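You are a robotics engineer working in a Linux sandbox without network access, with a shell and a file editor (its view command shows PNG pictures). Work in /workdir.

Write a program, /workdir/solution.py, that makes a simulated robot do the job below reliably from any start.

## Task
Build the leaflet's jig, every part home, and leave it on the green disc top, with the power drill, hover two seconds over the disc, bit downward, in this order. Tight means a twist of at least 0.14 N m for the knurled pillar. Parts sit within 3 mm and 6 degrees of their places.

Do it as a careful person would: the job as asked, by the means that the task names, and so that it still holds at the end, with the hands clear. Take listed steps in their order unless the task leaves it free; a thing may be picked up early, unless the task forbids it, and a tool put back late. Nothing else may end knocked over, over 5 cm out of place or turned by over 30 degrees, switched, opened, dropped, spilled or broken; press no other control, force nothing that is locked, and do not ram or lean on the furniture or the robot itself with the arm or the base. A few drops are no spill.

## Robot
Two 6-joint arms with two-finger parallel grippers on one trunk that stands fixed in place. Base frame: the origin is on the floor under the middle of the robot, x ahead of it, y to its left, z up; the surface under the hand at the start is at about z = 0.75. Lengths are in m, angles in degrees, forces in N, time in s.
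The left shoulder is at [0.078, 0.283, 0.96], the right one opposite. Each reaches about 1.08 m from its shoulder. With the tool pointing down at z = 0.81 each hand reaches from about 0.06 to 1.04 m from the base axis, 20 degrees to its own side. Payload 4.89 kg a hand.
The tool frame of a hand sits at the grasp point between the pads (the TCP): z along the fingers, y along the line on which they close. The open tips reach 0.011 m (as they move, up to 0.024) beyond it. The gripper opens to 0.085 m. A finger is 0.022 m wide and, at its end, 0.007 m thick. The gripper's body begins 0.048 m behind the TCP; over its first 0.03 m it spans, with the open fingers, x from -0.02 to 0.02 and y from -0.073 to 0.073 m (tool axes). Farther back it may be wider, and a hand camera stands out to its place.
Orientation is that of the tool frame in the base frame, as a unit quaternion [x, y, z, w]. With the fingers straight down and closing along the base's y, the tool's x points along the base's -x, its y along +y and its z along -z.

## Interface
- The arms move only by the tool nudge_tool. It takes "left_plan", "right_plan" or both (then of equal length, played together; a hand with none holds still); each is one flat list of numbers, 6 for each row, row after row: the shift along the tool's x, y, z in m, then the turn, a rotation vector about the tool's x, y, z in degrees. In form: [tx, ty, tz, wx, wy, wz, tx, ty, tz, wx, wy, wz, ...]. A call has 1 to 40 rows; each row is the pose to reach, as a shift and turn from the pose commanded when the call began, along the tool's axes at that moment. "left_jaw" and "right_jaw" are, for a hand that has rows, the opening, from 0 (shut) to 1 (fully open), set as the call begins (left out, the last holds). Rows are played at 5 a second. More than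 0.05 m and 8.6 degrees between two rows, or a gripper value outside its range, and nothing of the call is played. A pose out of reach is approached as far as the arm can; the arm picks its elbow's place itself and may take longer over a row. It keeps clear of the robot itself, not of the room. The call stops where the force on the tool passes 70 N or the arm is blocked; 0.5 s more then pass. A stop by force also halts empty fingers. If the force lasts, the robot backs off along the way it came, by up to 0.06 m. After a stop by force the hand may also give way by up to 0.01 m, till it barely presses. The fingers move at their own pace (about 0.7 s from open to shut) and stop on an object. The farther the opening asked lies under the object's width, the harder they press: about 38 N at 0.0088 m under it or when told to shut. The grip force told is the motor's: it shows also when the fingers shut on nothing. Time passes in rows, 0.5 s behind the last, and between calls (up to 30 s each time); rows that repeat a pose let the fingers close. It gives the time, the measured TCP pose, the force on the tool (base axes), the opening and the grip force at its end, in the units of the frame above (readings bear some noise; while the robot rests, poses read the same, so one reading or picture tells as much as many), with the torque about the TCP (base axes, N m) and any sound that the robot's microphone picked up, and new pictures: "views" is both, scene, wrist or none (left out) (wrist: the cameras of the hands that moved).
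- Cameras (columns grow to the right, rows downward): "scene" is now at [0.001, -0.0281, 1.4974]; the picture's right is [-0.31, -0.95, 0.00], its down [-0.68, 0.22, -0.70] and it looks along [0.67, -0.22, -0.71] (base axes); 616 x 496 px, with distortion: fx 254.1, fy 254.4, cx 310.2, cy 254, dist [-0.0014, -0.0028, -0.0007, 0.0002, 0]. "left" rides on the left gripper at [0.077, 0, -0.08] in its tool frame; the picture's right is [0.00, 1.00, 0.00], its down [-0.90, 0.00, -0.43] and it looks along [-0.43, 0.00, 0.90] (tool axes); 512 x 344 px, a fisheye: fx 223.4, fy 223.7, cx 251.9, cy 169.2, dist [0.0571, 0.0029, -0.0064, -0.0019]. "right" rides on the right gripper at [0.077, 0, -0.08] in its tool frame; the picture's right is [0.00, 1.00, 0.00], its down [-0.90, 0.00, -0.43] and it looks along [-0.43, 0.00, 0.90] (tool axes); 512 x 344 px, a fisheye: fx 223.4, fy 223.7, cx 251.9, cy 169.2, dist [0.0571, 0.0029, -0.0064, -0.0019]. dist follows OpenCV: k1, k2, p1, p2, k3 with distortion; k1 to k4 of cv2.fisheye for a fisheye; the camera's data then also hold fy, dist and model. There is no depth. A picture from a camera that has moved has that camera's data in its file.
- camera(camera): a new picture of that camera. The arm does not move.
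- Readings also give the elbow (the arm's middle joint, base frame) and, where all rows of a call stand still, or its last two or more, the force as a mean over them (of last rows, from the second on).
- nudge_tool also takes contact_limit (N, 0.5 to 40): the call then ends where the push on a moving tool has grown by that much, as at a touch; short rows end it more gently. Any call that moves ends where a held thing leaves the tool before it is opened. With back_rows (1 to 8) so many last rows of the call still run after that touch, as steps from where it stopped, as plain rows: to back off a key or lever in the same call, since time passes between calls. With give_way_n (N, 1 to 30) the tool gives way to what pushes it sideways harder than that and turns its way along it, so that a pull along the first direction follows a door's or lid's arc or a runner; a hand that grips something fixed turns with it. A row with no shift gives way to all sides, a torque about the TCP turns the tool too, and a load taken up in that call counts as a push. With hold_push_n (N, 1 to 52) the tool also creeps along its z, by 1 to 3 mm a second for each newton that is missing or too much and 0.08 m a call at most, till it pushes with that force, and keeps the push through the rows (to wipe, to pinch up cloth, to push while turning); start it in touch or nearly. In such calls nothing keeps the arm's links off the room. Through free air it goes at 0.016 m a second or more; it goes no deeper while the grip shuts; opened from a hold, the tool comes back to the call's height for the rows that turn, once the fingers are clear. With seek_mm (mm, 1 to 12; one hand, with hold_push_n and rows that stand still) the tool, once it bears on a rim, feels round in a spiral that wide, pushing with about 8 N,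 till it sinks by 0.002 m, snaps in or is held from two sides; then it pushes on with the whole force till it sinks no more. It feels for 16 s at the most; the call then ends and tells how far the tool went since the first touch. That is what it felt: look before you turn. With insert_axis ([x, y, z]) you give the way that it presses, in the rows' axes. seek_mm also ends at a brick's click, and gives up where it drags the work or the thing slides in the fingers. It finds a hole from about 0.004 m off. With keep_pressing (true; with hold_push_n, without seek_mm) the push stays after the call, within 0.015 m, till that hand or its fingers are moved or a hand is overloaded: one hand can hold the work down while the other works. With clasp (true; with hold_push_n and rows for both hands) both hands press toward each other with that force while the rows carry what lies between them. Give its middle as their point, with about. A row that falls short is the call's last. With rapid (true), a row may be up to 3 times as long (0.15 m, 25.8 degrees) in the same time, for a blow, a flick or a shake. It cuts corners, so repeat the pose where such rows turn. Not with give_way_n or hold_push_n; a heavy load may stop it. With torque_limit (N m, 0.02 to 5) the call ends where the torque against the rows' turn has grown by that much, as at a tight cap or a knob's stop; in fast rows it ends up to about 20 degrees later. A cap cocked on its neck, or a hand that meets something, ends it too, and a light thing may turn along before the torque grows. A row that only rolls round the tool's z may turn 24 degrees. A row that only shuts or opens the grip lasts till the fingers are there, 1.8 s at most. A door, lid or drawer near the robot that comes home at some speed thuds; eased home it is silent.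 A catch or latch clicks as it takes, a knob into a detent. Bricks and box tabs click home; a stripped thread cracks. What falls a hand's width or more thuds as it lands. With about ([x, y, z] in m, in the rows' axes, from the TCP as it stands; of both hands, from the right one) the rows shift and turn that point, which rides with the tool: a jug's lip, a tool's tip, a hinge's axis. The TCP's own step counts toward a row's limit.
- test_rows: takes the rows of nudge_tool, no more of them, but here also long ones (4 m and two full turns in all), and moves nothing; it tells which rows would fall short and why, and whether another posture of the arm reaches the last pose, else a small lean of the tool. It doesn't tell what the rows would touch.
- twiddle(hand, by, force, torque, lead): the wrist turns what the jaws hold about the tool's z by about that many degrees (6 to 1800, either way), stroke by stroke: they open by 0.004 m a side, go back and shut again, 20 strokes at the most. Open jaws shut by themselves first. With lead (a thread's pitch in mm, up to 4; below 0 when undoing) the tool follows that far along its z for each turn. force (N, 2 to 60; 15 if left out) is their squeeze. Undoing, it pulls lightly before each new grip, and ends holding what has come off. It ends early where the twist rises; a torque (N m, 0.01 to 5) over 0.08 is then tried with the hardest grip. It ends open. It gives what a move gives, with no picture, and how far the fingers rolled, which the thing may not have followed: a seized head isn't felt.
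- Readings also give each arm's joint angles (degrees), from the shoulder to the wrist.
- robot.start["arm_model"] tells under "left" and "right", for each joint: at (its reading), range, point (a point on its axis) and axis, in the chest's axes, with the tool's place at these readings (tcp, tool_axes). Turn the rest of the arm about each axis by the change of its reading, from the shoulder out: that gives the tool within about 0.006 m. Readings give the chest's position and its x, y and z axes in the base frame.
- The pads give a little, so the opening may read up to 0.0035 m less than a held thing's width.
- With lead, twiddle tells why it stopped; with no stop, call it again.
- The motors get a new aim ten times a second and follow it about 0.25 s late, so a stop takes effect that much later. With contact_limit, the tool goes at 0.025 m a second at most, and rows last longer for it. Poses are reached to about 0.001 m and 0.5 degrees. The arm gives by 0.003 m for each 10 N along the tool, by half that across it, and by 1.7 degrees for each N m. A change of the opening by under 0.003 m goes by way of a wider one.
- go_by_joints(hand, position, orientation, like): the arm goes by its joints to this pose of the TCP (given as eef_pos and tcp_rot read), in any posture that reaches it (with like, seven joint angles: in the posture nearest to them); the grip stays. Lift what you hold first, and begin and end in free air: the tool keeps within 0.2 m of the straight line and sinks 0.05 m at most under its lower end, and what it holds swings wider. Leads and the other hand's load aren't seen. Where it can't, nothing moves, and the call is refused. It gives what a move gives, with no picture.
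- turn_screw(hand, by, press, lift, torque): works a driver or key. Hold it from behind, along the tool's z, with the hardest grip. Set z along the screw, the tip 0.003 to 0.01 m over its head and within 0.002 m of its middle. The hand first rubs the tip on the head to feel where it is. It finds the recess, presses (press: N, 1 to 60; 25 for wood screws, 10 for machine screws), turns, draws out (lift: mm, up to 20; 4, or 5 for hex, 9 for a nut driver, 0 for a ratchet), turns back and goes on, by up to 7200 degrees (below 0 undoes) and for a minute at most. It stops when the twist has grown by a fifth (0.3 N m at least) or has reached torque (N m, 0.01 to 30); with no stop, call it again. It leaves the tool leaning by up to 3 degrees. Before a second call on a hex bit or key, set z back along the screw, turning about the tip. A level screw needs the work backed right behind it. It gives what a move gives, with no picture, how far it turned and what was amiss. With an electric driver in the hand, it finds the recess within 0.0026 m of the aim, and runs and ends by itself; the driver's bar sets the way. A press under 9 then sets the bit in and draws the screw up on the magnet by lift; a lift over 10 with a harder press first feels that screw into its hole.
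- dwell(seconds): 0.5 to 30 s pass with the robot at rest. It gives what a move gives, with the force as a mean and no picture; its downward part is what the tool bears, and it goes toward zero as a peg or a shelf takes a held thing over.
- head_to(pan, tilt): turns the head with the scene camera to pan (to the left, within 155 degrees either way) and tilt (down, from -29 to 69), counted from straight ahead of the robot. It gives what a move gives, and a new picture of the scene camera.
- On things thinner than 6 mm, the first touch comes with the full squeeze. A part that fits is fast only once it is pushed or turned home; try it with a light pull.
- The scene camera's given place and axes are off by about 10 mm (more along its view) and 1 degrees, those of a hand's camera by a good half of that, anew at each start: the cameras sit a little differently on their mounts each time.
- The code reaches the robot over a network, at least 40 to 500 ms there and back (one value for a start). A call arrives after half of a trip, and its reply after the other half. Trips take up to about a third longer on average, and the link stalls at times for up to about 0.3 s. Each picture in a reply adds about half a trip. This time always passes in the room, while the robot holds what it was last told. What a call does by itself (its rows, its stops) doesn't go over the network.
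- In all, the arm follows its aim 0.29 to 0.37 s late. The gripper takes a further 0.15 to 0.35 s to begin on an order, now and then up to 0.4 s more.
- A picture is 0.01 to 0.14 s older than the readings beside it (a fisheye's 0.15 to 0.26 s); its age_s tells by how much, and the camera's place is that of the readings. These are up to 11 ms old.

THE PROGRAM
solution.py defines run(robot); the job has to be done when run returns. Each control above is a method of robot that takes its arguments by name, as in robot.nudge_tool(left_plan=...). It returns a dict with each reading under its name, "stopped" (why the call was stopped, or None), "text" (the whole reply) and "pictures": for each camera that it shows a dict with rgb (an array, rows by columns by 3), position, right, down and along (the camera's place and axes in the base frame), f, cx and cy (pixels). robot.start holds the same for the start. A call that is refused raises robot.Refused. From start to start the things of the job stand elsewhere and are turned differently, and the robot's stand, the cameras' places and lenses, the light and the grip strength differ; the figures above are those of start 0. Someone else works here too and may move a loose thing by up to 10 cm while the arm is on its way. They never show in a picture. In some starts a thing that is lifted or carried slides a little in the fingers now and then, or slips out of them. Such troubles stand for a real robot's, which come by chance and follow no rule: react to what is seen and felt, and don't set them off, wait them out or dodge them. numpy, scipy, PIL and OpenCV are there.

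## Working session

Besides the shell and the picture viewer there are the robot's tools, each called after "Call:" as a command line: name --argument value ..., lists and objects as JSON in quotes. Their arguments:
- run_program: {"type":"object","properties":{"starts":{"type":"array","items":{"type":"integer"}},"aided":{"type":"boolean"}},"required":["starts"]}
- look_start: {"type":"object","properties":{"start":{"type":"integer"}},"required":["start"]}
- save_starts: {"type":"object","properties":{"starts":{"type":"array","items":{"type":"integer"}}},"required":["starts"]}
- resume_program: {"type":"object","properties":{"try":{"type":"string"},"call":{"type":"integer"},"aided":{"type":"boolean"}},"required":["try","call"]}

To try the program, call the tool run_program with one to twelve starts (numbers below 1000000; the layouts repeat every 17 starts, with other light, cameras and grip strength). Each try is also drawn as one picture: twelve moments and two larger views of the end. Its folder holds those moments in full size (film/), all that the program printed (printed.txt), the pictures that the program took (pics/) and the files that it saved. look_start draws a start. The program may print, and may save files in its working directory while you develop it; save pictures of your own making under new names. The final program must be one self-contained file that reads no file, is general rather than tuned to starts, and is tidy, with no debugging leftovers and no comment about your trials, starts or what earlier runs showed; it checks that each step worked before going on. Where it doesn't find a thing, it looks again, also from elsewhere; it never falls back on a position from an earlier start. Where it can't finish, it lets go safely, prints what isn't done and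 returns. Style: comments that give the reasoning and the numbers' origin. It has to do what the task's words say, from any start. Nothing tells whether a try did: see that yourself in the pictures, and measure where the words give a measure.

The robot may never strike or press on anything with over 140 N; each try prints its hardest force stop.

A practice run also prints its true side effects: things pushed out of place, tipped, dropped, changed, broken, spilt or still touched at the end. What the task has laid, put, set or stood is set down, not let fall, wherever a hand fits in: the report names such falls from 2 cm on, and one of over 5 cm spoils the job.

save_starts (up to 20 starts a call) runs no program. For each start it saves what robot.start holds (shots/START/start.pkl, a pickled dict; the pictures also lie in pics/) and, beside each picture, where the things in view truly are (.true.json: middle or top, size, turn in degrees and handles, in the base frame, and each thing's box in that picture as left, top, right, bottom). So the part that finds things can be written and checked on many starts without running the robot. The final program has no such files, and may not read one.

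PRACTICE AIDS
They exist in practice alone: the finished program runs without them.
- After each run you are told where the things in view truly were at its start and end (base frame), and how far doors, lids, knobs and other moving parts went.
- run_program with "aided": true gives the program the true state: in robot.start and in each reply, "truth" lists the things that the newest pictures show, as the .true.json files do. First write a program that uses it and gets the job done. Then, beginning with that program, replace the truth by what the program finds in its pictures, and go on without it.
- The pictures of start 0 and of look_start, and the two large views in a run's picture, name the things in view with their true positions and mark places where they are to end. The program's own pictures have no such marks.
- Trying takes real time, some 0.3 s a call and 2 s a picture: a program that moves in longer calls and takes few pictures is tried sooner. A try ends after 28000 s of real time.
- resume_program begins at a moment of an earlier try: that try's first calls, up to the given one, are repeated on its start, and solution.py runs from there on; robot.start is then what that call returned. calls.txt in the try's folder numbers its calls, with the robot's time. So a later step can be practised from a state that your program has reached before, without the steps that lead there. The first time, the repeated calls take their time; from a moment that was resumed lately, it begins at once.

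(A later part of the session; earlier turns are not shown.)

```bash
cd /workdir && cat src/36_jig.py
```

```text
# ---------------------------------------------------------------- ways to hold the jig's parts

STROKE = 165  # degrees a stroke: within the last joint's range, and the camera stays off the drill's side
SPARE = 0.016  # the fingers open this much wider than a plate
LEANS = (0, 10, 20)  # of the hand that takes the jig to the disc: leaning gains reach


def grip_height(part):
    """Of the TCP over the part's foot: the tips end 0.002 over the gripped step's lower edge."""
    return part.steps[1][0] + 0.002 + TIPS


def plan_part_grip(arm, part, lie, skip):
    """The clearest grip from above on a standing part, and the opening for it; or None."""
    place = lie.middle + UP * (grip_height(part) - part.middle)
    for opening in (0.046, 0.034):
        def gap(yaw):
            return min(arm.gap([(place + UP * 0.05, tool(yaw)), (place, tool(yaw))], opening, skip), 0.015)
        yaw = max((0, -30, 30, -60, 60, -90, 90), key=gap)
        if gap(yaw) > 0.002:
            return (place, tool(yaw)), opening
    return None


def fingertip_way(arm, point, yaw, lean, flip, width, name):
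    """A fingertip grip and the upright hand over it, or False if there is no room.

    The tips end 0.004 past the point, so at any lean they stay within 0.012 under it.
    """
    def goal(point, lean):
        axes = tool(yaw, lean) @ turn("z", flip)
        return point - axes[:, 2] * (TIPS - 0.004), axes

    grip = goal(point, lean)
    upright = goal(at(point, BOARD_Z + 0.06), 0)
    ways = [grip], [backed(grip, 0.05), grip, raised(grip, 0.04), upright]
    return all(arm.gap(way, width + 0.013, (name,), slack=0.006) > 0.008 for way in ways) and (grip, upright)


def plan_righting(arm, part, lie, name, spots):
    """How to stand a fallen part on one of the spots: (way at the grip, way at the spot, opening), or None.

    The hand leans toward the part's foot to take it and the other way to set it down, by about half of the tilt
    each time. Where that can't be done at once, the part is first laid on its side, across the arm's line.
    """
    tilt, width = tilt_of(lie.axis), 2 * part.steps[1][2]
    yaws = [bearing(-lie.axis)] if tilt < 172 else range(0, 360, 45)
    point = lie.middle + UP * max(0.0125 - extent(part, lie.axis), 0)
    # (point, width, yaw, lean, flip, the same lean at the spot, the point's height there, the yaws there)
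    options = [(point, width, yaw, (tilt - end) / 2 + off, flip, (end - tilt) / 2 + off, height, ends)
               for end, height, ends in ((0, part.middle, range(0, 360, 30)), (90, 0.0125, (60, -60)))
               for off, flip, yaw in itertools.product((0, 10, -10, 20, -20, 30, -30, 45, -45), (180, 0), yaws)]
    # With no room beside its flanks, it is taken by its ends or askew; the fingers then turn it as they shut.
    for yaw in yaws[0] + np.array([0, 20, -20, 45, -45, 70, -70]):
        ahead, behind = (extent(part, lie.axis, heading(yaw) * side) for side in (1, -1))
        between = point + heading(yaw) * (ahead - behind) / 2 - UP * 0.004
        options += [(between, ahead + behind, yaw + 90, 0, flip, 0, 0.009, (150, 30)) for flip in (0, 180)]
    for point, width, yaw, lean, flip, end_lean, height, ends in options:
        take = max(abs(lean), abs(end_lean)) < 66 and fingertip_way(arm, point, yaw, lean, flip, width, name)
        for spot, end_yaw in itertools.product(spots, sorted(ends, key=lambda y: abs(wrap(y - yaw)))) if take else ():
            put = fingertip_way(arm, spot + UP * height, end_yaw, end_lean, flip, width, name)
            if put:
                return take, put, width + 0.013
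    return None


def plate_grip(plate, pose, yaw, lean=0):
    """Across the plate's middle, the tips 0.002 over its support."""
    c, s, _ = heading(lean)
    return pose.place + UP * (0.002 - plate.thick + finger_reach(plate.width) * c + 0.011 * s), tool(yaw, lean)


def plan_plate_grip(arm, plate, pose, leans=(0,), turned=0.0):
    """The most upright clear grip as (yaw, lean), or None; if it can be, handy once the plate is `turned`."""
    skip = (plate.name, "board", "disc" if pose.place[2] > DISC_Z else "table")
    handy = arm.handy(pose.yaw + turned) - turned
    for lean, yaw in itertools.product(leans, (handy, handy + 180)):
        grip = plate_grip(plate, pose, yaw, lean)
        if arm.gap([backed(grip, 0.04), grip, raised(grip, 0.035)], plate.width + SPARE, skip, slack=0.008) > 0.01:
            return yaw, lean
    return None


def turning_over(pose, yaw):
    """Goals that turn the bridge end over end where it lies, from the grip to the last.

    Held 0.014 from one end, it is swung 20 degrees past upright. Then the other end bears on the board, and it
    pivots between the pads as the hand comes down on an arc round that end.
    """
    def goal(along, height, lean):
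        axes = tool(yaw, lean)
        point = pose.place + heading(yaw) * along + UP * (height - BRIDGE.thick)
        return point - axes[:, 2] * (finger_reach(BRIDGE.width) - 0.004), axes

    half, lever = BRIDGE.length / 2, BRIDGE.length - 0.014
    ends = half - lever, lever * heading(70)[0] - half
    up = [goal(np.interp(a, (0, 110), ends), 0.013 + lever * heading(a)[1], 50 - a) for a in range(0, 111, 10)]
    down = [goal(lever * heading(a)[0] - half, 0.005 + lever * heading(a)[1], min(10 - a, 0))
            for a in range(70, -1, -7)]
    return up + down


def plan_turning(arm, board):
    """The roomiest place on the board for that: (clearance, the bridge's pose, the goals)."""
    plans, skip = [], ("board", "table")
    for x, y, off, flip in itertools.product((-0.08, -0.06, -0.035, -0.02), (0.04, 0, -0.04), (0, 20, -20), (0, 180)):
        pose = Pose(within(board, (x, y, BRIDGE.thick)), arm.handy(board.yaw - 90 + off))
        way = turning_over(pose, pose.yaw + flip)
        gap = min(arm.gap([backed(way[0], 0.05)] + way, BRIDGE.width + SPARE, skip, np.zeros((0, 4)), 0.008),
                  arm.room.gap(balls_of(pose, PLATE_SHAPE[BRIDGE]), skip))
        plans.append((gap, pose, way))
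    return max(plans, key=lambda plan: min(plan[0], 0.03))


def plan_strokes(arm, hole):
    """The clearest range for the wrist's strokes over a hole: (clearance, the yaw at which they begin).

    A loose pillar doesn't count: the one nearest to the base is taken first.
    """
    def gap(yaw):
        goals = [(hole + UP * z, tool(yaw - STROKE * t)) for z, t in ((0.06, 0), (0.03, 0), (0.03, 0.5), (0.03, 1))]
        return min(arm.gap(goals, 0.036, ("base", "bridge", "board", "pillar 1", "pillar 2")), 0.03)
    return max(((gap(yaw), yaw) for yaw in (30, 45, 15, 60, 0, 75, 90)), key=lambda pair: pair[0])


def hole_of(plate, pose, index):
    return within(pose, (plate.holes[index][0], 0, 0))


def jig_shape(fitted, bridged):
    """Of the base with all that is on it."""
    pieces = [(PLATE_SHAPE[BASE], 0, 0)] + [(PLATE_SHAPE[BRIDGE], 0, BRIDGE_UP)] * bridged
    pieces += [(PART_SHAPE[part], BASE.holes[index][0], BRIDGE_UP * (part is BUSH) + part.middle - part.steps[0][1])
               for part, index in fitted]
    return [(np.add(middle, (x, 0, z)), half, rounding) for shape, x, z in pieces for middle, half, rounding in shape]


def plan_site(arm, base, board):
    """Where to build: where the base lies, unless the drill's bit hangs in the wrist's way there."""
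    def gap(pose):
        return min(plan_strokes(arm, hole_of(BASE, pose, index))[0] for index in (0, 3))

    if gap(base) > 0.018:
        return base
    yaw = base.yaw + wrap(board.yaw + 90 - base.yaw, 180)
    sites = [Pose(within(board, (x, y, BASE.thick)), yaw)
             for x in (0.075, 0.063, -0.06) for y in (0, 0.015, 0.03, 0.045, 0.06)]
    sites = [s for s in sites if arm.room.gap(balls_of(s, PLATE_SHAPE[BASE]), ("base", "board", "table")) > 0.018]
    return max([base] + sites, key=lambda s: min(gap(s), 0.025))


def disc_site(arm):
    """0.085 to the right of the middle, the jig is well on the top and 0.05 clear of the hovering bit."""
    along = bearing(arm.room.disc - arm.root)
    return Pose(arm.room.disc + 0.085 * heading(along - 90) + UP * BASE.thick, along)


def ease_of_delivery(arm, pose):
    """The clearance with which the arm takes the jig from a pose onto the disc, less for leaning; -1 if it can't."""
    style = plan_plate_grip(arm, BASE, pose, LEANS)
    if style is None:
        return -1.0
    grip, site, lean = plate_grip(BASE, pose, *style), disc_site(arm), style[1]
    body = BASE.width, ("base",), held(balls_of(pose, arm.room.things["base"][1]), *grip)
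    start = raised(grip, 0.025)
    way = arm.way(start, raised(plate_grip(BASE, site, arm.handy(site.yaw), lean), 0.02), *body)
    return min(arm.gap([start] + way, *body), 0.018) - 2e-4 * lean if way else -1.0


def plan_handover(left, right, board):
    """The best pose on the board for the left hand to set the jig down and the right hand to take it, or None."""
    best, most = None, 0.0
    for x, y in ((-0.04, -0.05), (-0.04, 0.0), (0.0, -0.05), (-0.04, 0.05)):
        place = within(board, (x, y, BASE.thick))
        pose = Pose(place, bearing(place - right.root) - 8)  # along the right arm, whose wrist steps aside
        if plan_plate_grip(left, BASE, pose) and (ease := ease_of_delivery(right, pose)) > most:
            best, most = pose, ease
    return best
```

```bash
cd /workdir && sed -n 1,360p src/40_job.py
```

```text
# ---------------------------------------------------------------- the job

TRIES = 8  # of each step
NEAR = (0.17, 0.21, 0.27, 0.36)  # distances for a near look, as room allows; at the first a pixel spans 0.0008


class Job:
    def __init__(self, robot):
        self.robot, self.room = robot, Room()
        self.left, self.right = Hand(robot, "left", self.room), Hand(robot, "right", self.room)
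        self.board = self.drill = self.drill_home = None
        self.plates = {}  # plate: pose
        self.fitted = set()  # (part, hole) for what has been let go in its hole
        self.bridged = False
        self.top_face = None  # the bridge's mottling as it lay at first, its yaw counted like the base's
        self.face_down = False
        self.fallen = set()  # the names of the things that have slipped
        self.misfits = 0  # how many times in a row a part did not go in
        self.unsure = False  # about where the loose parts are
        self.hindered = False  # in the last try to grip a plate

    def attempt(self, step, *args):
        """Every step begins with empty hands and a look, so after a mishap it can begin again."""
        for _ in range(TRIES):
            try:
                step(*args)
                return True
            except Trouble as why:
                print(f"{step.__name__.replace('_', ' ')}: {why}")
                self.recover()
        return False

    def recover(self):
        self.unsure = True
        for hand in (self.left, self.right):
            for _ in range(3):
                try:
                    hand.withdraw()
                    break
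                except Trouble as why:
                    print(f"drawing back: {why}")
            if hand.lost:
                self.note_fall(*hand.lost)
                hand.lost = None

    def note_fall(self, name, place):
        """What fell is sought under the place where the hand lost it."""
        self.fallen.add(name)
        place = at(place, self.floor(place))
        if name == "drill":
            self.note_drill(Pose(place, self.drill.yaw))
        for plate in (plate for plate in (BASE, BRIDGE) if plate.name == name):
            self.note(plate, Pose(place + UP * plate.thick, self.plates[plate].yaw))

    def park(self, hand):
        goal = np.array([0.42, 0.52 * hand.outward, 1.2]), DOWN
        if np.linalg.norm(goal[0] - hand.place) > 0.05:
            hand.travel(goal)

    def floor(self, place):
        if apart(place, self.room.disc) < DISC_RADIUS:
            return DISC_Z
        return BOARD_Z if covers(self.board, BOARD_SIZE, place) else TABLE_Z

    def supports(self, points):
        """The heights on which small parts would lie at the points: the table's, the board's or a plate's."""
        heights = [covers(pose, (p.length, p.width), points) * pose.place[2] for p, pose in self.plates.items()]
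        return np.max(heights + [np.where(covers(self.board, BOARD_SIZE, points), BOARD_Z, TABLE_Z)], 0)

    def note(self, plate, pose):
        """Once the bridge is on, the two plates' poses go together."""
        poses = {plate: pose}
        if self.bridged:
            base = pose.place - UP * BRIDGE_UP * (plate is BRIDGE)
            poses = {BASE: Pose(base, pose.yaw), BRIDGE: Pose(base + UP * BRIDGE_UP, pose.yaw)}
            self.room.things.pop("bridge", None)
        self.plates.update(poses)
        plate = BASE if self.bridged else plate
        shape = jig_shape(self.fitted, self.bridged) if plate is BASE else PLATE_SHAPE[plate]
        self.room.things[plate.name] = self.plates[plate], shape

    def note_drill(self, pose):
        self.drill = pose
        self.room.things["drill"] = pose, DRILL_SHAPE

    def note_part(self, part, name, middle):
        self.room.things[name] = Pose(middle, 0), PART_SHAPE[part]

    def note_fitted(self, part, index, fitted=True):
        (self.fitted.add if fitted else self.fitted.discard)((part, index))
        self.note(BASE, self.plates[BASE])

    # ------------------------------------------------------------ finding things

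    def survey(self):
        # Till the drill is found, the hands stay above its height everywhere over the table.
        self.room.things = {"unseen": (Pose(np.array([0.9, 0.0, TABLE_Z]), 0), (((0, 0, 0), (0.5, 1.0, 0.25), 0),))}
        self.plates = {}
        first = [View(picture) for picture in self.robot.start["pictures"].values()]
        self.find_disc(first)
        near = self.find_plates(first)
        self.park(self.right)
        # The loose parts lie before the board and beside it; the drill stands behind it, toward the disc.
        views = self.overview(near + (-0.11, 0, 0), 0.37)
        behind = near + (0.19, -0.18, 0.12)
        views += filter(None, [self.left.look_at(behind, (0.36, 0.42, 0.5), (yaw,), (20, 35), sight=25)
                               for yaw in (-10, -50)])
        self.calibrate(self.left, views)
        self.locate_board(near, views)
        self.balance(self.left, views)
        self.note_drill(spot_drill(views, TABLE_Z) or self.search_drill(self.left, behind - UP * 0.15, -25))
        del self.room.things["unseen"]
        self.note_loose(views[:3])
        # Near pictures with the wrist rolled either way tell the camera's shift from its tilt.
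        views += filter(None, [self.left.look_at(self.plates[BRIDGE].place, NEAR, yaws, (0,), (0.0, 0.05))
                               for yaws in ((-85, -60), (45, 25))])
        self.calibrate(self.left, views)
        self.top_face = mottling(self.locate(self.left, BRIDGE), self.plates[BRIDGE])
        self.park(self.left)
        sides = bearing(near - self.right.root) + np.array([(-60, -35, -20), (60, 35, 20)])
        views = list(filter(None, [self.right.look_at(near, (0.2, 0.24, 0.3, 0.36, 0.44), yaws, (0, 15, 30, 40))
                                   for yaws in sides]))
        self.park(self.right)
        self.calibrate(self.right, views, known=True)
        self.balance(self.right, views)

    def overview(self, middle, distance):
        return list(filter(None, [self.left.look_at(middle + (0, y, 0), distance + np.array([0, 0.05, 0.12]), (0, -30))
                                  for y in (0.08, -0.08, -0.22)]))

    def find_disc(self, first):
        for target in (spot_disc(first)[0], (0.7, -0.45, DISC_Z), (0.7, -0.15, DISC_Z), (0.55, -0.7, DISC_Z)):
            views = [self.right.look_at(np.array(target), (0.34, 0.42, 0.5), (yaw,), sight=25) for yaw in (-20, 20)]
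            if all(views):
                middle, share = spot_disc(views)
                if share > 0.2:
                    self.room.disc = middle
                    return
        raise Trouble("the disc is not in sight")

    def find_plates(self, first):
        """A rough place between the two plates, from the first pictures or else from a sweep of the left hand."""
        sweep = (self.left.look_at(np.array([x, y, BOARD_Z]), (0.42, 0.5), (0,))
                 for x, y in ((0.7, 0.25), (0.7, 0.0), (0.6, 0.5), (0.9, 0.2)))
        for view in filter(None, itertools.chain(first, sweep)):
            poses = [spot_plate(view, plate, BOARD_Z + plate.thick) for plate in (BASE, BRIDGE)]
            if all(poses) and apart(poses[0].place, poses[1].place) < 0.2:
                return (poses[0].place + poses[1].place) / 2
        raise Trouble("the jig's plates are not in sight")

    def calibrate(self, hand, views, known=False):
        """Finds how the hand's camera really sits: only then do the plates' edges agree in all its pictures."""
        def spotted(plate):
            return next(filter(None, (spot_plate(view, plate, BOARD_Z + plate.thick) for view in views)), None)

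        poses = self.plates or {plate: spotted(plate) for plate in (BASE, BRIDGE)}
        if not (views and all(poses.values())):
            raise Trouble("the jig's plates are not in sight")
        poses, mount, share = fit_plates(views, poses, hand.mount, known)
        if share < 0.25:
            raise Trouble(f"the {hand.side} camera's pictures of the plates don't agree")
        hand.mount = mount
        yaw = -90  # a plate's ends are alike, so the two yaws are counted the same way round
        for plate, pose in poses.items():
            yaw += wrap(pose.yaw - yaw, 180)
            self.note(plate, Pose(pose.place, yaw))

    def locate_board(self, near, views=()):
        """The board lies loose, so it is sought anew before anything is stood on it."""
        views = list(views)
        for yaw in (0, -45, 30, -80):
            if yaw or not views:
                views += filter(None, [self.left.look_at(near, (0.33, 0.4, 0.48), (yaw,))])
            board = views and spot_board(views, near)
            if board:
                self.board = board
                self.room.things["board"] = board, BOARD_SHAPE
                return
        raise Trouble("the board is not in sight")

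    def balance(self, hand, views):
        hand.balance = white_balance(views[1 % len(views)], self.board)
        for view in views:
            view.balance = hand.balance

    def loose(self, part):
        """The names of the loose parts of a kind, the nearest to the base first."""
        names = [name for name in self.room.things if name.startswith(part.name)]
        return sorted(names, key=lambda name: apart(self.room.things[name][0].place, self.plates[BASE].place))

    def forget(self, part):
        for name in self.loose(part):
            del self.room.things[name]

    def note_loose(self, views, ruled_out=()):
        """Notes the likeliest places of the parts that are still to be fitted."""
        fitted = [(*self.hole(*fit) + UP * 0.008, 0.013) for fit in self.fitted]
        known = np.vstack([balls_of(self.drill, DRILL_SHAPE)] + fitted)
        grid = level_grid(self.board.place + (-0.05, -0.04, 0), (0.3, 0.4), 0, 0.0015)
        grid[..., 2] = self.supports(grid) + PILLAR.middle
        for part in (PILLAR, BUSH):
            self.forget(part)
            found = [place for place in spot_parts(views, part, grid, known)
                     if all(apart(place, other) > 0.025 for other in ruled_out)]
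            for n, place in enumerate(found[:2 - sum(fit[0] is part for fit in self.fitted)]):
                self.note_part(part, f"{part.name} {n + 1}", place)
        self.unsure = False

    def find_part(self, part):
        """The name and lie of a loose part. After a mishap, and where none is found, the hand looks round."""
        ruled_out = []
        sweeps = [(-0.08, 0.37), (-0.18, 0.29), (0.02, 0.29), (-0.12, 0.25), (0.12, 0.37)]  # (x from the board, height)
        for sweep in sweeps if self.unsure else [None] + sweeps:
            views = sweep and self.overview(self.board.place + (sweep[0], 0, 0), sweep[1])
            if views and sweep is sweeps[0]:
                self.locate_board(self.board.place, views)
            for _ in range(2 if views else 1):
                if views:
                    self.note_loose(views, ruled_out)
                for name in self.loose(part)[:1]:
                    near = self.room.things.pop(name)[0].place
                    lie = self.inspect(part, near)
                    if lie:
                        self.note_part(part, name, lie.middle)
                        return name, lie
                    ruled_out.append(near)
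        raise Trouble(f"no {part.name} is in sight")

    def inspect(self, part, near):
        """Two near looks, from straight above and aslant, tell how a part lies there, if one does."""
        views = [self.left.look_at(near, (0.17, 0.22, 0.3), yaws, (0,), sight=sight)
                 for yaws, sight in (((0, -45, 45), 0), ((-45, 0, 45, -90), 30))]
        if not all(views):
            return None
        floors = set(self.supports(near + np.array([0.02 * heading(yaw) for yaw in range(0, 360, 45)])))
        lie, scores = fit_part(views, part, resting(part, near, floors), 0.018)
        if np.mean(scores) < 0.14 or min(scores) < PART_SHOWS:
            return None
        return None if any(apart(lie.middle, self.hole(*fit)) < 0.01 for fit in self.fitted) else lie

    def hole(self, part, index):
        plate = BASE if part is PILLAR else BRIDGE
        return hole_of(plate, self.plates[plate], index)

    def locate(self, hand, plate):
        """Looks at a plate from near by, and returns that view.

        If it isn't there, the hand looks from farther off and other sides, then over all the board and the disc.
        """
        for middle, distances, off in ((None, NEAR, 0), (None, (0.3, 0.38, 0.45), 40), (None, (0.38, 0.45), -30),
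                                       (self.board.place, (0.38, 0.45), 0), (self.room.disc, (0.3, 0.38), 0)):
            guess = self.plates[plate]
            if middle is not None:
                guess = Pose(middle + UP * (guess.place[2] - self.floor(guess.place)), guess.yaw)
            for _ in range(2):  # a plate that is found elsewhere gets another look
                yaws = np.add((hand.handy(guess.yaw), -45 * hand.outward, 0), off)
                view = hand.look_at(guess.place, distances, yaws, sides=(0.0, 0.06, -0.06))
                pose = view and match_plate(view, plate, guess, self.floor)
                if not pose:
                    break
                self.note(plate, pose)
                if apart(pose.place, guess.place) < 0.03 and distances is NEAR:
                    return view
                guess, distances, off = pose, NEAR, 0
        raise Trouble(f"the {plate.name} is not in sight")

    def confirm(self, hand, plate):
        """A last picture from just over a plate, as someone may have moved it meanwhile."""
        pose = match_plate(hand.look(), plate, self.plates[plate], self.floor, 0.1)
        if pose is None or apart(pose.place, self.plates[plate].place) > 0.004:
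            raise Trouble(f"the {plate.name} is no longer where it was")

    def search_drill(self, hand, near, facing):
        """Pictures from both sides of the bit show both marks; more are taken till they do."""
        views = []
        for off, distances in ((22, (0.3, 0.36, 0.44)), (-22, (0.3, 0.36, 0.44)), (-50, (0.33, 0.42, 0.5)),
                               (45, (0.33, 0.42, 0.5)), (0, (0.45, 0.55)), (-80, (0.4, 0.5))):
            views += filter(None, [hand.look_at(near + UP * 0.16, distances, (facing + off,), (20, 35), sight=25)])
            for floor in (TABLE_Z, BOARD_Z):
                pose = spot_drill(views, floor)
                if pose and self.floor(pose.place) == floor:
                    return pose
        raise Trouble("the drill is not in sight")

    # ------------------------------------------------------------ taking things

    def take_part(self, part):
        """Grips a loose part from above. One that has fallen over is first stood up."""
        hand = self.left
        name, lie = self.find_part(part)
        # A pillar that stands on its pin looks nearly as one on its thread does, but it won't go in.
        on_top = lie.middle[2] - self.supports(lie.middle) > part.middle - 0.003  # not sunk in a hole
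        if self.misfits > 1 and tilt_of(lie.axis) < 9 and on_top:
            self.misfits, lie = 0, Lie(lie.middle + UP * (extent(part, -UP) - part.middle), -UP)
        for _ in range(4):
            if tilt_of(lie.axis) < 9:
                under = "board" if self.floor(lie.middle) == BOARD_Z else "table"
                plan = plan_part_grip(hand, part, lie, (name, under))
                if plan is None:
                    raise Trouble(f"there is no room to grip the {name}")
                self.approach_part(part, name, lie, *plan)
                hand.grasp(plan[0], name, 2 * part.steps[1][2], 3)
                return
            lie = self.inspect(part, self.stand_up(part, name, lie))
            if lie is None:
                break
            self.note_part(part, name, lie.middle)
        raise Trouble(f"the {name} does not stand")

    def approach_part(self, part, name, lie, grip, opening):
        hand = self.left
        hand.travel(backed(grip, 0.05), opening)
        if PartSight(hand.look(), part).scores(lie, CUBE * 0.0005).max() < PART_SHOWS:
            raise Trouble(f"the {name} is no longer where it was")
        hand.go(backed(grip, 0.03), step=0.02)

    def stand_up(self, part, name, lie):
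        """Returns where the part was set down: on the board's free front strip, between its holes, if there is room."""
        hand = self.left
        spots = [within(self.board, (x, y, 0)) for x in (-0.08, -0.05) for y in (-0.065, 0, 0.065)]
        spots += [at(within(self.board, (-0.17, y, 0)), TABLE_Z) for y in (-0.07, 0, 0.07)]
        spots = [spot for spot in spots if self.room.gap(np.array([[*spot, 0]]), (name, "board", "table")) > 0.03]
        plan = plan_righting(hand, part, lie, name, spots)
        if plan is None:
            raise Trouble(f"there is no room to take the fallen {name}")
        (grip, over_grip), (goal, over_goal), opening = plan
        self.approach_part(part, name, lie, grip, opening)
        hand.grasp(grip, name, 0.03, 3, doubt=0.018)  # any grip on it will do
        hand.carry_low(over_grip, over_goal, goal)
        hand.set_down(goal, 0.008)
        middle = hand.place + hand.axes[:, 2] * (TIPS - 0.004)
        hand.go(backed(hand.now, 0.05), step=0.02)
        return middle

    def take_plate(self, hand, plate, leans=(0,)):
        """Grips a plate across its middle. Returns the hand's yaw and lean."""
        if self.hindered and not self.bridged:
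            self.draw_bridge_away()
        self.hindered = True
        top = BRIDGE if self.bridged else plate  # the bridge hides most of the base
        view = self.locate(hand, top)
        if plate is BRIDGE:
            self.note_face(view)
        pose = self.plates[plate]
        style = plan_plate_grip(hand, plate, pose, leans, (self.plates[BASE].yaw - pose.yaw) * (not self.face_down))
        if style is None:
            raise Trouble(f"there is no room to grip the {plate.name}")
        grip = plate_grip(plate, pose, *style)
        hand.travel(backed(grip, 0.05), plate.width + SPARE)
        self.confirm(hand, top)
        hand.go(backed(grip, 0.03), step=0.02)
        hand.grasp(grip, plate.name, plate.width, 6 if self.bridged else 3)
        self.hindered = False
        return style

    def note_face(self, view):
        """Bushes don't click into the bridge's underside, and a fall may have turned it over, or end for end.
```

```bash
cd /workdir && sed -n 360,700p src/40_job.py
```

```text
        Two pictures of one face agree by 0.6 and more, of different faces by 0.3 at most.
        """
        place, yaw = self.plates[BRIDGE]
        pattern = mottling(view, self.plates[BRIDGE])
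        same, ends_changed = pattern @ self.top_face, pattern[::-1] @ self.top_face
        if ends_changed > max(same, 0.45):
            self.note(BRIDGE, Pose(place, yaw + 180))
        self.face_down = max(same, ends_changed) < 0.45 and "bridge" in self.fallen

    def turn_bridge_over(self, yaw):
        """Lays the held bridge down where there is room, and turns it over there. `yaw` is the hand's."""
        hand = self.left
        gap, pose, way = plan_turning(hand, self.board)
        if gap < 0.006:
            raise Trouble("there is no room to turn the bridge over")
        goal = plate_grip(BRIDGE, pose, yaw + wrap(pose.yaw - yaw, 180))
        hand.carry_low(goal)
        hand.set_down(goal, 0.012)
        self.note(BRIDGE, pose)
        hand.go(raised(hand.now, 0.05), step=0.02)
        hand.travel(backed(way[0], 0.05))
        hand.grasp(way[0], "bridge", BRIDGE.width, 4)
        if hand.go(*way[1:-1], step=0.01, swing=4.0, contact_limit=15):
            raise Trouble("the bridge does not pivot")
        hand.set_down(way[-1], 0.012)
        self.note(BRIDGE, pose)
        hand.go(raised(hand.now, 0.05), step=0.02)

    def draw_bridge_away(self):
        """If the bridge lies close to the base or leans on it, shut fingertips draw it away.

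        0.085 from the base's line, there is room for the open fingers between the two.
        """
        hand, base, near = self.left, self.plates[BASE], self.plates[BRIDGE].place
        view = hand.look_at(near, (0.24, 0.3), (0, -45, 45), (0,), sight=0)
        patches = view and rectangles([view], "bridge", level_grid(near, (0.2, 0.2), base.place[2], 0.002))
        if not patches:
            return
        middle, yaw, _, _ = max(patches, key=lambda patch: patch[2] * patch[3])
        aside = (middle - base.place) @ heading(base.yaw + 90)
        if abs(aside) < 0.075:
            shift = heading(base.yaw + 90) * (np.copysign(0.085, aside) - aside)
            hand.travel((middle + UP * (TIPS + 0.055), tool(hand.handy(yaw))), 0.0)
            if hand.feel(-UP * 0.065, 4):
                hand.go((hand.place + shift, hand.axes), step=0.002, hold_push_n=6)
                self.note(BRIDGE, Pose(at(middle + shift, self.floor(middle + shift) + BRIDGE.thick), yaw))
            hand.go(raised(hand.now, 0.06), step=0.02)

    def move_base(self, hand, end, leans=(0,)):
        """Carries the base, with all that is on it, to a pose."""
        yaw, lean = self.take_plate(hand, BASE, leans)
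        goal = plate_grip(BASE, end, hand.handy(end.yaw), lean)
        if end.place[2] > DISC_Z:
            hand.go(raised(hand.now, 0.025), step=0.015)
            hand.travel(raised(goal, 0.02), swing=6.0)
        else:
            hand.carry_low(goal)
        hand.set_down(goal, 0.012)
        self.note(BASE, Pose(end.place, self.plates[BASE].yaw + hand.handy(end.yaw) - yaw))
        hand.go(backed(hand.now, 0.05), step=0.02)

    # ------------------------------------------------------------ building the jig

    def enter(self, goal, depth, push):
        """Lowers what the hand holds into the jig, from over the goal, which has it on the rim."""
        hand = self.left
        goal = hand.placing(goal)
        hand.go((at(goal[0], hand.aim[0][2]), goal[1]), step=0.015)
        if not hand.feel(goal[0] - UP * (depth + 0.005) - hand.aim[0], 4):
            raise Trouble(f"the {hand.thing} met nothing")
        rim = max(goal[0][2], hand.place[2])  # what has slid in the fingers touches sooner
        if rim - hand.place[2] < 0.003:
            hand.rest(rows=4, hold_push_n=push, seek_mm=4)
            hand.check()
        self.misfits = self.misfits + 1 if rim - hand.place[2] < 0.003 else 0
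        if self.misfits:
            raise Trouble(f"the {hand.thing} did not go in")

    def over_seat(self, part, index, axes, push=0):
        """Feels with shut fingertips how far a part stands over its seat, and may press it. None: it isn't there."""
        hand = self.left
        seated = self.hole(part, index) + UP * (part.steps[-1][1] - part.steps[0][1] + TIPS)
        hand.travel((seated + UP * 0.018, axes), 0.0)
        touched = hand.feel(-UP * 0.024, 4)
        if touched and push:
            hand.rest(rows=5, hold_push_n=push)
        height = hand.place[2] - seated[2]
        hand.go(raised(hand.now, 0.03), step=0.015)
        return height if touched else None

    def in_hole(self, part, index, axes):
        """Whether a part that was let go in its hole earlier is still in it."""
        if (part, index) in self.fitted:
            height = self.over_seat(part, index, axes)
            self.note_fitted(part, index, height is not None and height < part.steps[0][1] - 0.003)
        return (part, index) in self.fitted

    def fit_pillar(self, index):
        hand = self.left
        for plate in (BRIDGE, BASE):
            self.locate(hand, plate)
        site = plan_site(hand, self.plates[BASE], self.board)
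        if site is not self.plates[BASE]:
            self.move_base(hand, site)
            self.locate(hand, BASE)
        hole = self.hole(PILLAR, index)
        gap, yaw = plan_strokes(hand, hole)
        if gap < 0.005:
            raise Trouble("the wrist has no room to turn the pillar")
        # The pillar is brought with the camera over the base, for the last look.
        outward = bearing(hole - self.plates[BASE].place)
        seeing = min(np.arange(yaw, yaw - STROKE, -15), key=lambda y: max(abs(wrap(y - outward)), 60))
        on_rim = hole + UP * grip_height(PILLAR), tool(seeing)
        # The tips then stay 0.0035 over the base, and the pads cover the knurl from the thread's start to its seat.
        grip = on_rim[0] + UP * (0.0015 - PILLAR.steps[0][1]), tool(yaw)
        if self.in_hole(PILLAR, index, grip[1]):
            hand.travel(raised(grip, 0.05), 0.04)
            hand.feel(-UP * 0.05, 6)
            grip = hand.now
        else:
            self.take_part(PILLAR)
            hand.carry_low(on_rim)
            self.confirm(hand, BASE)
            self.enter(on_rim, THREAD_DEPTH, 6)
            hand.let_go(0.037)
            self.note_fitted(PILLAR, index)
            grip = at(hand.place, grip[0][2]), grip[1]  # the hole has guided the hand to its true place
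            hand.go(raised(grip, 0.002), step=0.01)
        try:
            self.screw(grip)
        finally:
            hand.rest(0.04)
            hand.go(raised(hand.now, 0.045), step=0.02)
        height = self.over_seat(PILLAR, index, grip[1])
        if height is None or height > 0.001:
            raise Trouble("the pillar is not down on the base")

    def stroke(self, by, opening, shift, **options):
        """Sets the fingers, shifts along the tool, then rolls the wrist. Tells whether the twist ended it."""
        n = int(np.ceil(abs(by) / 24))
        rows = [(0, 0, 0, 0, 0, 0)] * 2 + [(0, 0, shift, 0, 0, by * i / n) for i in range(n + 1)]
        stopped = self.left.play(rows, opening, **options)
        if stopped and "torque" not in stopped:
            raise Trouble(f"the left hand was stopped: {stopped}")
        return bool(stopped)

    def screw(self, grip):
        """Runs the pillar down its four turns, then tightens it.

        Pressing on it keeps the loose base from turning along. The arm gives 0.3 mm a newton, so 0.0015 is 5 N.
        """
        hand = self.left
        for _ in range(14):
            hand.go(grip, swing=8.5)
            seated = self.stroke(STROKE, 0.0, 0.0015, torque_limit=0.1)
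            if not hand.holds(2 * PILLAR.steps[1][2]):
                raise Trouble("the pillar is not between the fingers")
            if not seated:
                self.stroke(-STROKE, 0.036, -0.0015)
            elif self.tighten(grip):
                return
        raise Trouble("the pillar does not come tight")

    def tighten(self, grip):
        """In small steps, and let go under twist: after a stop by torque the wrist swings back and would loosen it.

        The twist grows by 0.007 N m a degree. A reading is good to 0.03, so six must average 0.03 over what is asked.
        """
        hand, twists = self.left, [0] * 6
        hand.rest(0.036)
        hand.go(grip, swing=8.5)
        hand.rest(0.0)
        while len(twists) < 26 and np.mean(twists[-6:]) < TIGHT + 0.03:
            hand.play([(0, 0, 0.0018 if len(twists) == 6 else 0, 0, 0, 1.5)])
            twists.append(hand.twist)
        hand.rest(0.036)
        return np.mean(twists[-6:]) >= TIGHT + 0.03

    def bridge_is_on(self):
        """At any other height than its own in the jig, less than half of the bridge's outline would fit."""
        hand, base = self.left, self.plates[BASE]
        view = hand.look_at(base.place, (0.2, 0.24, 0.3), (hand.handy(base.yaw), -45, 0))
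        pose = view and match_plate(view, BRIDGE, Pose(base.place + UP * BRIDGE_UP, base.yaw), self.floor, 0.55)
        if pose:
            self.bridged = True
            self.note(BRIDGE, pose)
        return self.bridged

    def fit_bridge(self):
        hand = self.left
        self.forget(PILLAR)
        if self.unsure and self.bridge_is_on():
            return
        self.locate(hand, BASE)
        yaw, _ = self.take_plate(hand, BRIDGE)
        if self.face_down:
            self.turn_bridge_over(yaw)
            raise Trouble("the bridge lay face down")
        base = self.plates[BASE]
        goal = plate_grip(BRIDGE, Pose(base.place + UP * BRIDGE_UP, base.yaw), yaw + base.yaw - self.plates[BRIDGE].yaw)
        # The bridge would hide the base from above, so the last look is from beside it, on the side that it comes from.
        beside = 0.08 * heading(base.yaw + 90)
        hand.carry_low((goal[0] + beside * np.sign(beside @ (hand.place - base.place)), goal[1]))
        self.confirm(hand, BASE)
        hand.carry_low(goal)
        pins = PILLAR.steps[2][1] - PILLAR.steps[2][0]
        self.enter(raised(goal, pins), pins, 8)
        hand.rest(rows=5, hold_push_n=10)
        if not -0.007 < hand.place[2] - hand.placing(goal)[0][2] < 0.0025:  # the push may slide the fingers down
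            raise Trouble("the bridge does not go down over the pins")
        hand.let_go(BRIDGE.width + SPARE)
        self.note(BRIDGE, Pose(at(base.place, self.floor(base.place) + BRIDGE.thick), base.yaw))
        hand.go(raised(hand.now, 0.045), step=0.02)
        if not self.bridge_is_on():
            raise Trouble("the bridge is not on the pillars")

    def fit_bush(self, index):
        hand = self.left
        self.locate(hand, BRIDGE)
        on_rim = self.hole(BUSH, index) + UP * grip_height(BUSH), tool(hand.handy(self.plates[BRIDGE].yaw))
        if not self.in_hole(BUSH, index, on_rim[1]):
            hand.heard = ""
            self.take_part(BUSH)
            hand.carry_low(on_rim)
            self.confirm(hand, BRIDGE)
            self.enter(on_rim, BUSH.steps[0][1], 8)
            hand.rest(rows=5, hold_push_n=14)
            # The fingers open before the hand rises: even a light pull unclicks the bush.
            hand.let_go(0.036)
            self.note_fitted(BUSH, index)
            hand.go(raised(hand.now, 0.035), step=0.02)
        height = self.over_seat(BUSH, index, on_rim[1], push=18)
        if height is None or height > 0.001 or "snap" not in hand.heard:
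            raise Trouble("the bush did not click in")

    # ------------------------------------------------------------ to the disc

    def jig_to_disc(self):
        hand = self.right
        self.forget(BUSH)
        if ease_of_delivery(hand, self.plates[BASE]) < 0.008:
            self.park(hand)
            self.locate_board(self.board.place)
            middle = plan_handover(self.left, hand, self.board)
            if middle is None:
                raise Trouble("there is no place for the jig that both hands reach")
            self.move_base(self.left, middle)
        self.park(self.left)
        self.move_base(hand, disc_site(hand), LEANS)
        self.locate(hand, BRIDGE)

    # ------------------------------------------------------------ the drill

    def locate_drill(self, hand):
        self.park(self.right if hand is self.left else self.left)
        self.note_drill(self.search_drill(hand, self.drill.place, self.drill.yaw + 180))

    def take_drill(self, hand, grip, before, width, mark, lifted):
        hand.travel(before, OPENING)
        if not shows_mark(hand.look(), within(self.drill, mark)):
            raise Trouble("the drill is no longer where it was")
        hand.go((grip[0] + (before[0] - grip[0]) * 0.5, grip[1]), step=0.02)
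        hand.grasp(grip, "drill", width, 22, doubt=0.01)  # set down with more than its weight, its foot comes flat
        hand.go(lifted, step=0.006)
        hand.rest()
        hand.check()
        if hand.force[2] > -12:  # it weighs 17 N
            raise Trouble("the drill stayed behind")

    def leave_drill(self, hand, away):
        """Draws the open hand away. If the drill hangs on a finger, the hand goes lower and tries again."""
        place = hand.place
        for lower in (0.005, 0.01, 0.015):
            if hand.force[2] > -6 and not hand.go((hand.aim[0] + away, hand.aim[1]), step=0.02, contact_limit=6):
                return
            hand.go((place - UP * lower, hand.axes), step=0.005)
            hand.rest()
        raise Trouble("the fingers don't come free of the drill")

    def carry_drill(self, end):
        plan = plan_carry((self.left, self.right), self.drill, end)
        if plan:
            self.locate_drill(plan[0])
            plan = plan_carry(plan[:1], self.drill, end)
        if plan is None:
            raise Trouble("the drill is out of reach")
        hand, style = plan
        start, grip, way = self.drill, head_grip(self.drill, *style), carrying(self.drill, end, style)
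        self.take_drill(hand, grip, raised(backed(grip, 0.03), 0.05), HEAD_WIDTH, DRILL_MARKS[0], way[0])
        self.drill_home = self.drill_home or start
        hand.go(*way[1:], step=0.02, swing=4.0)
        hand.set_down(head_grip(end, *style), 0.018)
        self.note_drill(end)
        self.leave_drill(hand, UP * 0.05 - hand.axes[:, 2] * 0.03)

    def hover_drill(self):
        hand = self.right
        if plan_hover(hand, self.drill)[0] < 0.008:
            self.park(hand)
            self.locate_board(self.board.place)
            stand = plan_stand(self.left, hand, self.drill, self.board)
            if stand is None:
                raise Trouble("there is no place for the drill that the right hand reaches")
            self.carry_drill(stand)
        self.locate_drill(self.left)
        self.park(self.left)
        gap, side, way = plan_hover(hand, self.drill)
        if gap < 0.008:
            raise Trouble("the right hand has no room to take the drill")
        grip = handle_grip(self.drill, side)
        self.take_drill(hand, grip, backed(grip, 0.08), HANDLE_DEPTH, DRILL_TRIGGER, way[0])
        hand.go(*way[1:-1], step=0.03, swing=5.0)
        hand.go(way[-1], step=0.015)
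        hand.read(self.robot.dwell(seconds=3))
        hand.check()
        hand.put_back(0.015)
        self.leave_drill(hand, -hand.axes[:, 2] * 0.08)

    def return_drill(self):
        if self.drill_home:
            self.carry_drill(self.drill_home)

    def clear_hands(self):
        self.park(self.left)
        self.park(self.right)


def run(robot):
    job = Job(robot)
    steps = [(job.survey,), (job.fit_pillar, 0), (job.fit_pillar, 3), (job.fit_bridge,), (job.fit_bush, 1),
             (job.fit_bush, 2), (job.jig_to_disc,), (job.hover_drill,)]
    while steps and job.attempt(*steps[0]):
        steps.pop(0)
    steps += [(step,) for step in (job.return_drill, job.clear_hands) if not job.attempt(step)]
    if steps:
        print("Not done:", ", ".join(step[0].__name__.replace("_", " ") for step in steps))
```

```bash
cd /workdir && cat src/20_find.py
```

```text
# ---------------------------------------------------------------- board, disc and drill

def spot_board(views, near):
    """The wooden board's pose, or None. It is nearly square, so its yaw counts within a quarter turn."""
    grid = level_grid(near, (0.3, 0.3), BOARD_Z, 0.002)
    for middle, yaw, length, width in rectangles(views, "wood", grid, 5):  # the grate's bars glint in its colour
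        if abs(length - BOARD_SIZE[1]) < 0.025 and abs(width - BOARD_SIZE[0]) < 0.025:
            return Pose(middle, wrap(yaw, 90))
    return None


def white_balance(view, board):
    """Channel gains that give the board the colour which it has under a neutral cast."""
    rgb, seen = view.sample(level_grid(board.place, (0.1, 0.1), BOARD_Z, 0.004))
    wood = np.median(rgb[seen & is_colour("wood", rgb)] / view.balance, axis=0)
    return np.array([1.14, 1.0, 0.76]) * wood[1] / wood


def spot_disc(views):
    """The middle of the disc's top face and the share of its rim that shows there.

    The face is bluer than the green shoulder round it, by 0.05 in the logarithm of blue over green.
    """
    step = 0.004
    grid = level_grid((0.75, -0.3), (0.65, 0.75), DISC_Z, step)
    votes = np.zeros(grid.shape[:2])
    angles = range(0, 360, 4)
    for view in views:
        rgb, seen = view.sample(grid)
        rgb = ndimage.gaussian_filter(rgb, (1, 1, 0))
        seen = ndimage.binary_erosion(seen & (rgb[..., 1] > 60), iterations=3)
        slope = np.stack(np.gradient(np.log((rgb[..., 2] + 4) / (rgb[..., 1] + 4))), -1) * seen[..., None]
        size = np.linalg.norm(slope, axis=-1) + 1e-9
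        for out in (heading(a)[:2] for a in angles):
            rim = np.minimum(size / 0.01, 1) * (slope @ out < -0.9 * size)
            votes += ndimage.shift(rim, np.round(-out * DISC_TOP_RADIUS / step), order=0)
    best = np.unravel_index(ndimage.gaussian_filter(votes, 1).argmax(), votes.shape)
    return grid[best], votes[best] / len(angles) / len(views)


def orange_marks(view):
    """The orange patches of a picture: (ray, solid angle)."""
    mask = is_colour("switch", view.raw * view.balance) * view.free()
    mask = cv2.morphologyEx(mask, cv2.MORPH_CLOSE, np.ones((3, 3), np.uint8))
    _, _, stats, middles = cv2.connectedComponentsWithStats(mask)
    return [(view.ray(m), s[cv2.CC_STAT_AREA] / view.focal[0] ** 2) for s, m in zip(stats[1:], middles[1:])]


def shows_mark(view, point):
    """Whether a switch of the drill shows within 0.01 of a point; the fingers pass it with 0.012 to spare."""
    line = point - view.place
    return any(np.linalg.norm(np.cross(ray, line)) < 0.01 and size * (line @ line) > 30e-6  # larger than grain
               for ray, size in orange_marks(view))


def spot_drill(views, floor):
    """The standing drill's pose (foot under its handle, heading of its bit) from its orange marks, or None.

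    The leaflet and the bridge show orange too, so both marks must be at their heights in two pictures.
    """
    rays = [(view.place, *mark) for view in views for mark in orange_marks(view)]
    marks = []
    for _, _, height in DRILL_MARKS:
        points = []
        for place, ray, size in rays:
            way = (floor + height - place[2]) / min(ray[2], -1e-6)
            if 0.05 < way < 0.7 and 80e-6 < size * way ** 2 < 900e-6:  # the marks show 150 to 750 square mm
                points.append(place + way * ray)
        groups = [[q for q in points if apart(p, q) < 0.008] for p in points]
        marks.append([(np.median(g, axis=0), len(g)) for g in groups if len(g) > 1])
    spacing = DRILL_MARKS[1][0] - DRILL_MARKS[0][0]
    pairs = [(m + n, switch, release) for (switch, m), (release, n) in itertools.product(*marks)
             if abs(apart(switch, release) - spacing) < 0.008]
    if not pairs:
        return None
    _, switch, release = max(pairs, key=lambda pair: pair[0])
    yaw = bearing(release - switch)
    return Pose(at(switch - heading(yaw) * DRILL_MARKS[0][0], floor), yaw)


# ---------------------------------------------------------------- pillars and bushes

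PART_SHOWS = 0.08  # a part scores 0.2 to 0.7 in a near picture; where there is none, the score stays near zero
CUBE = np.array(list(itertools.product(range(-2, 3), repeat=3)))  # steps to try round a place
# Points of a round screen across the line of sight, a little larger than any part.
SCREEN = np.array([p for p in itertools.product(np.arange(-0.0275, 0.028, 0.0025), repeat=2) if np.hypot(*p) < 0.028])


def likeness(part, rgb):
    """0 to 1. Steel is the one neutral colour here: the floor under the grate is teal, the board warm."""
    if part.name == "bush":
        return is_colour("bush", rgb).astype(float)
    r, g, b = (rgb[..., i] + 4 for i in range(3))
    return np.exp(-(np.log(r / b) / 0.2) ** 2 - (np.log(g * g / r / b) / 0.2) ** 2) * np.clip(g / 20 - 1.3, 0, 1)


def spot_parts(views, part, grid, known):
    """Places where a part may be, the likeliest first: round patches of its colour with none round them.

    `known` are balls round other things; what shows there belongs to them.
    """
    radius = np.hypot(*np.mgrid[-16:17, -16:17]) * (grid[1, 0, 0] - grid[0, 0, 0])
    inside, ring = radius < 0.011, (radius > 0.018) & (radius < 0.024)
    total, count = 0, 0.3  # what only one picture shows counts for less
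    for view in views:
        rgb, seen = view.sample(grid)
        rays, lines = view.place - grid, view.place - known[:, :3]
        rays /= np.linalg.norm(rays, axis=-1, keepdims=True)
        # Seen from more than 40 degrees aside, the grate's bars look like steel.
        seen = ndimage.minimum_filter(seen, 21) & (rays[..., 2] > 0.75)
        seen &= np.all(rays @ lines.T < np.sqrt((lines ** 2).sum(1) - (known[:, 3] + 0.01) ** 2), -1)
        score = cv2.filter2D(likeness(part, rgb), -1, inside / inside.sum() - 1.5 * ring / ring.sum())
        total, count = total + ndimage.maximum_filter(score, 11) * seen, count + seen  # its height is not yet known
    score = ndimage.gaussian_filter(total / count, 2)
    peaks = np.argwhere((score == ndimage.maximum_filter(score, 21)) & (score > 0.15))
    return [grid[i, j] for i, j in sorted(peaks, key=lambda p: -score[p[0], p[1]])]


def pierced(part, axis, points, toward, ways):
    """Whether a line from each point (counted from the part's middle) runs through the part."""
    spots = points[:, None] + ways[:, None] * toward
    along = spots @ axis
    off = (spots ** 2).sum(-1) - along ** 2
    return np.any([(abs(along + part.middle - (low + high) / 2) < (high - low) / 2) & (off < (0.97 * radius) ** 2)
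                   for low, high, radius in part.steps], (0, 2))


def part_edges(part, axis, toward):
    """Points and tangents of the rims and flanks that show from a direction."""
    side = unit(np.cross(axis, toward) + 1e-6)
    front = np.cross(side, axis)
    rows = []
    for low, high, radius in part.steps:
        angles = np.linspace(0, 2 * np.pi, round(radius * 2400), endpoint=False)[:, None]
        out, round_ = np.cos(angles) * side + np.sin(angles) * front, np.cos(angles) * front - np.sin(angles) * side
        rows += [np.hstack([axis * (h - part.middle) + radius * out, round_]) for h in (low, high)]
        heights = np.arange(low + 0.001, high, 0.002 / max(axis @ np.cross(toward, side), 0.05))
        rows += [[*(axis * (h - part.middle) + r * side), *axis] for h in heights for r in (-radius, radius)]
    rows = np.vstack(rows)
    rows = rows[~pierced(part, axis, rows[:, :3], toward, np.arange(0.001, 0.03, 0.002))]
    return rows[:, :3], rows[:, 3:]


class PartSight:
    """Scores a pose of a part in one picture: contrast along its edges, times its colour within over that round it."""

    def __init__(self, view, part):
        self.view, self.part = view, part
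        rgb = view.raw * view.balance
        seen = view.free().astype(np.float32)
        slopes = np.gradient(np.log(ndimage.gaussian_filter(rgb, (0.6, 0.6, 0)) + 15), axis=(1, 0))
        self.slopes = [(slope * seen[..., None]).astype(np.float32) for slope in slopes]
        self.colour = np.dstack([likeness(part, rgb) * seen, seen]).astype(np.float32)

    def scores(self, lie, shifts):
        view, (middle, axis) = self.view, lie
        toward = unit(view.place - middle)
        moves = view.project(middle + shifts) - view.project(middle)

        def read(image, pixels):
            return cv2.remap(image, (pixels[:, None] + moves).astype(np.float32), None, cv2.INTER_LINEAR)

        points, tangents = part_edges(self.part, axis, toward)
        pixels = view.project(middle + points)
        along = view.project(middle + points + 1e-4 * tangents) - pixels
        along = (along / np.linalg.norm(along, axis=1, keepdims=True)).astype(np.float32)[..., None, None]
        slope = read(self.slopes[0], pixels) * along[:, 1] - read(self.slopes[1], pixels) * along[:, 0]
        edges = np.tanh(np.sqrt(np.einsum("ijk,ijk->ij", slope, slope)) / 0.25).mean(0)
        side = unit(np.cross(axis, toward) + 1e-6)
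        screen = SCREEN @ np.array([side, np.cross(side, toward)])
        covered = pierced(self.part, axis, screen, toward, np.arange(-0.02, 0.021, 0.002))
        colour = read(self.colour, view.project(middle + screen))
        inside, outside = colour[covered].mean(0), colour[~covered].mean(0)
        return edges * np.maximum(inside[:, 0] / (inside[:, 1] + 0.05) - outside[:, 0] / (outside[:, 1] + 0.05), 0)


def extent(part, axis, way=-UP):
    """How far the part reaches from its middle in a direction; downward, if none is given."""
    return max(radius * np.linalg.norm(np.cross(axis, way)) + (h - part.middle) * (axis @ way)
               for low, high, radius in part.steps for h in (low, high))


def resting(part, near, floors):
    """The ways in which a part may stand or lie on one of the heights `floors`, or stand in a hole there."""
    axes = [turn("z", yaw) @ turn("y", tilt) @ UP
            for tilt in part.tilts for yaw in range(0, 360, 24 if tilt % 180 else 360)]
    sunk = [floor - part.steps[0][1] for floor in floors if floor > TABLE_Z]
    sunk += [floor - THREAD_DEPTH for floor in floors if floor > BOARD_Z and part is PILLAR]
    return ([Lie(at(near, floor + extent(part, axis)), axis) for floor in floors for axis in axes]
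            + [Lie(at(near, foot + part.middle), UP) for foot in sunk])


def fit_part(views, part, lies, reach):
    """Fits a part, beginning with each of `lies` shifted by up to `reach`. Returns its lie and each view's score."""
    sights = [PartSight(view, part) for view in views]

    def ranked(lies, shifts):
        found = []
        for lie in lies:
            scores = np.mean([sight.scores(lie, shifts) for sight in sights], 0)
            found.append((scores.max(), Lie(lie.middle + shifts[scores.argmax()], lie.axis)))
        return sorted(found, key=lambda pair: -pair[0])

    def refined(lie):
        standing = abs(lie.axis[2]) > 0.999
        for swing, step in ((0.2, 0.001), (0.1, 0.0007), (0.1, 0.0005), (0.05, 0.0003)):
            side = unit(np.cross(lie.axis, UP) + 1e-6)
            swings = [(0, 0)] if standing else itertools.product((-swing, 0, swing), repeat=2)
            axes = [unit(lie.axis + a * side + b * np.cross(side, lie.axis)) for a, b in swings]
            score, lie = ranked([Lie(lie.middle, axis) for axis in axes], CUBE * step)[0]
        return score * (1.1 if standing else 1), lie  # two more unknowns fit any picture a little better

    rough = [lie for _, lie in ranked(lies, level_grid((0, 0), (reach, reach), 0, 0.0015).reshape(-1, 3))]
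    _, lie = max(map(refined, rough[:3] + [lie for lie in rough[3:] if lie.axis[2] > 0.999]), key=lambda pair: pair[0])
    scores = [sight.scores(lie, np.zeros((1, 3)))[0] for sight in sights]
    if lie.axis[2] > 0.999:  # the pictures give the height within 0.003; what it stands on gives it better
        heights = [other.middle[2] for other in lies if other.axis[2] > 0.999]
        lie = Lie(at(lie.middle, min(heights, key=lambda z: abs(z - lie.middle[2]))), UP)
    return lie, scores
```

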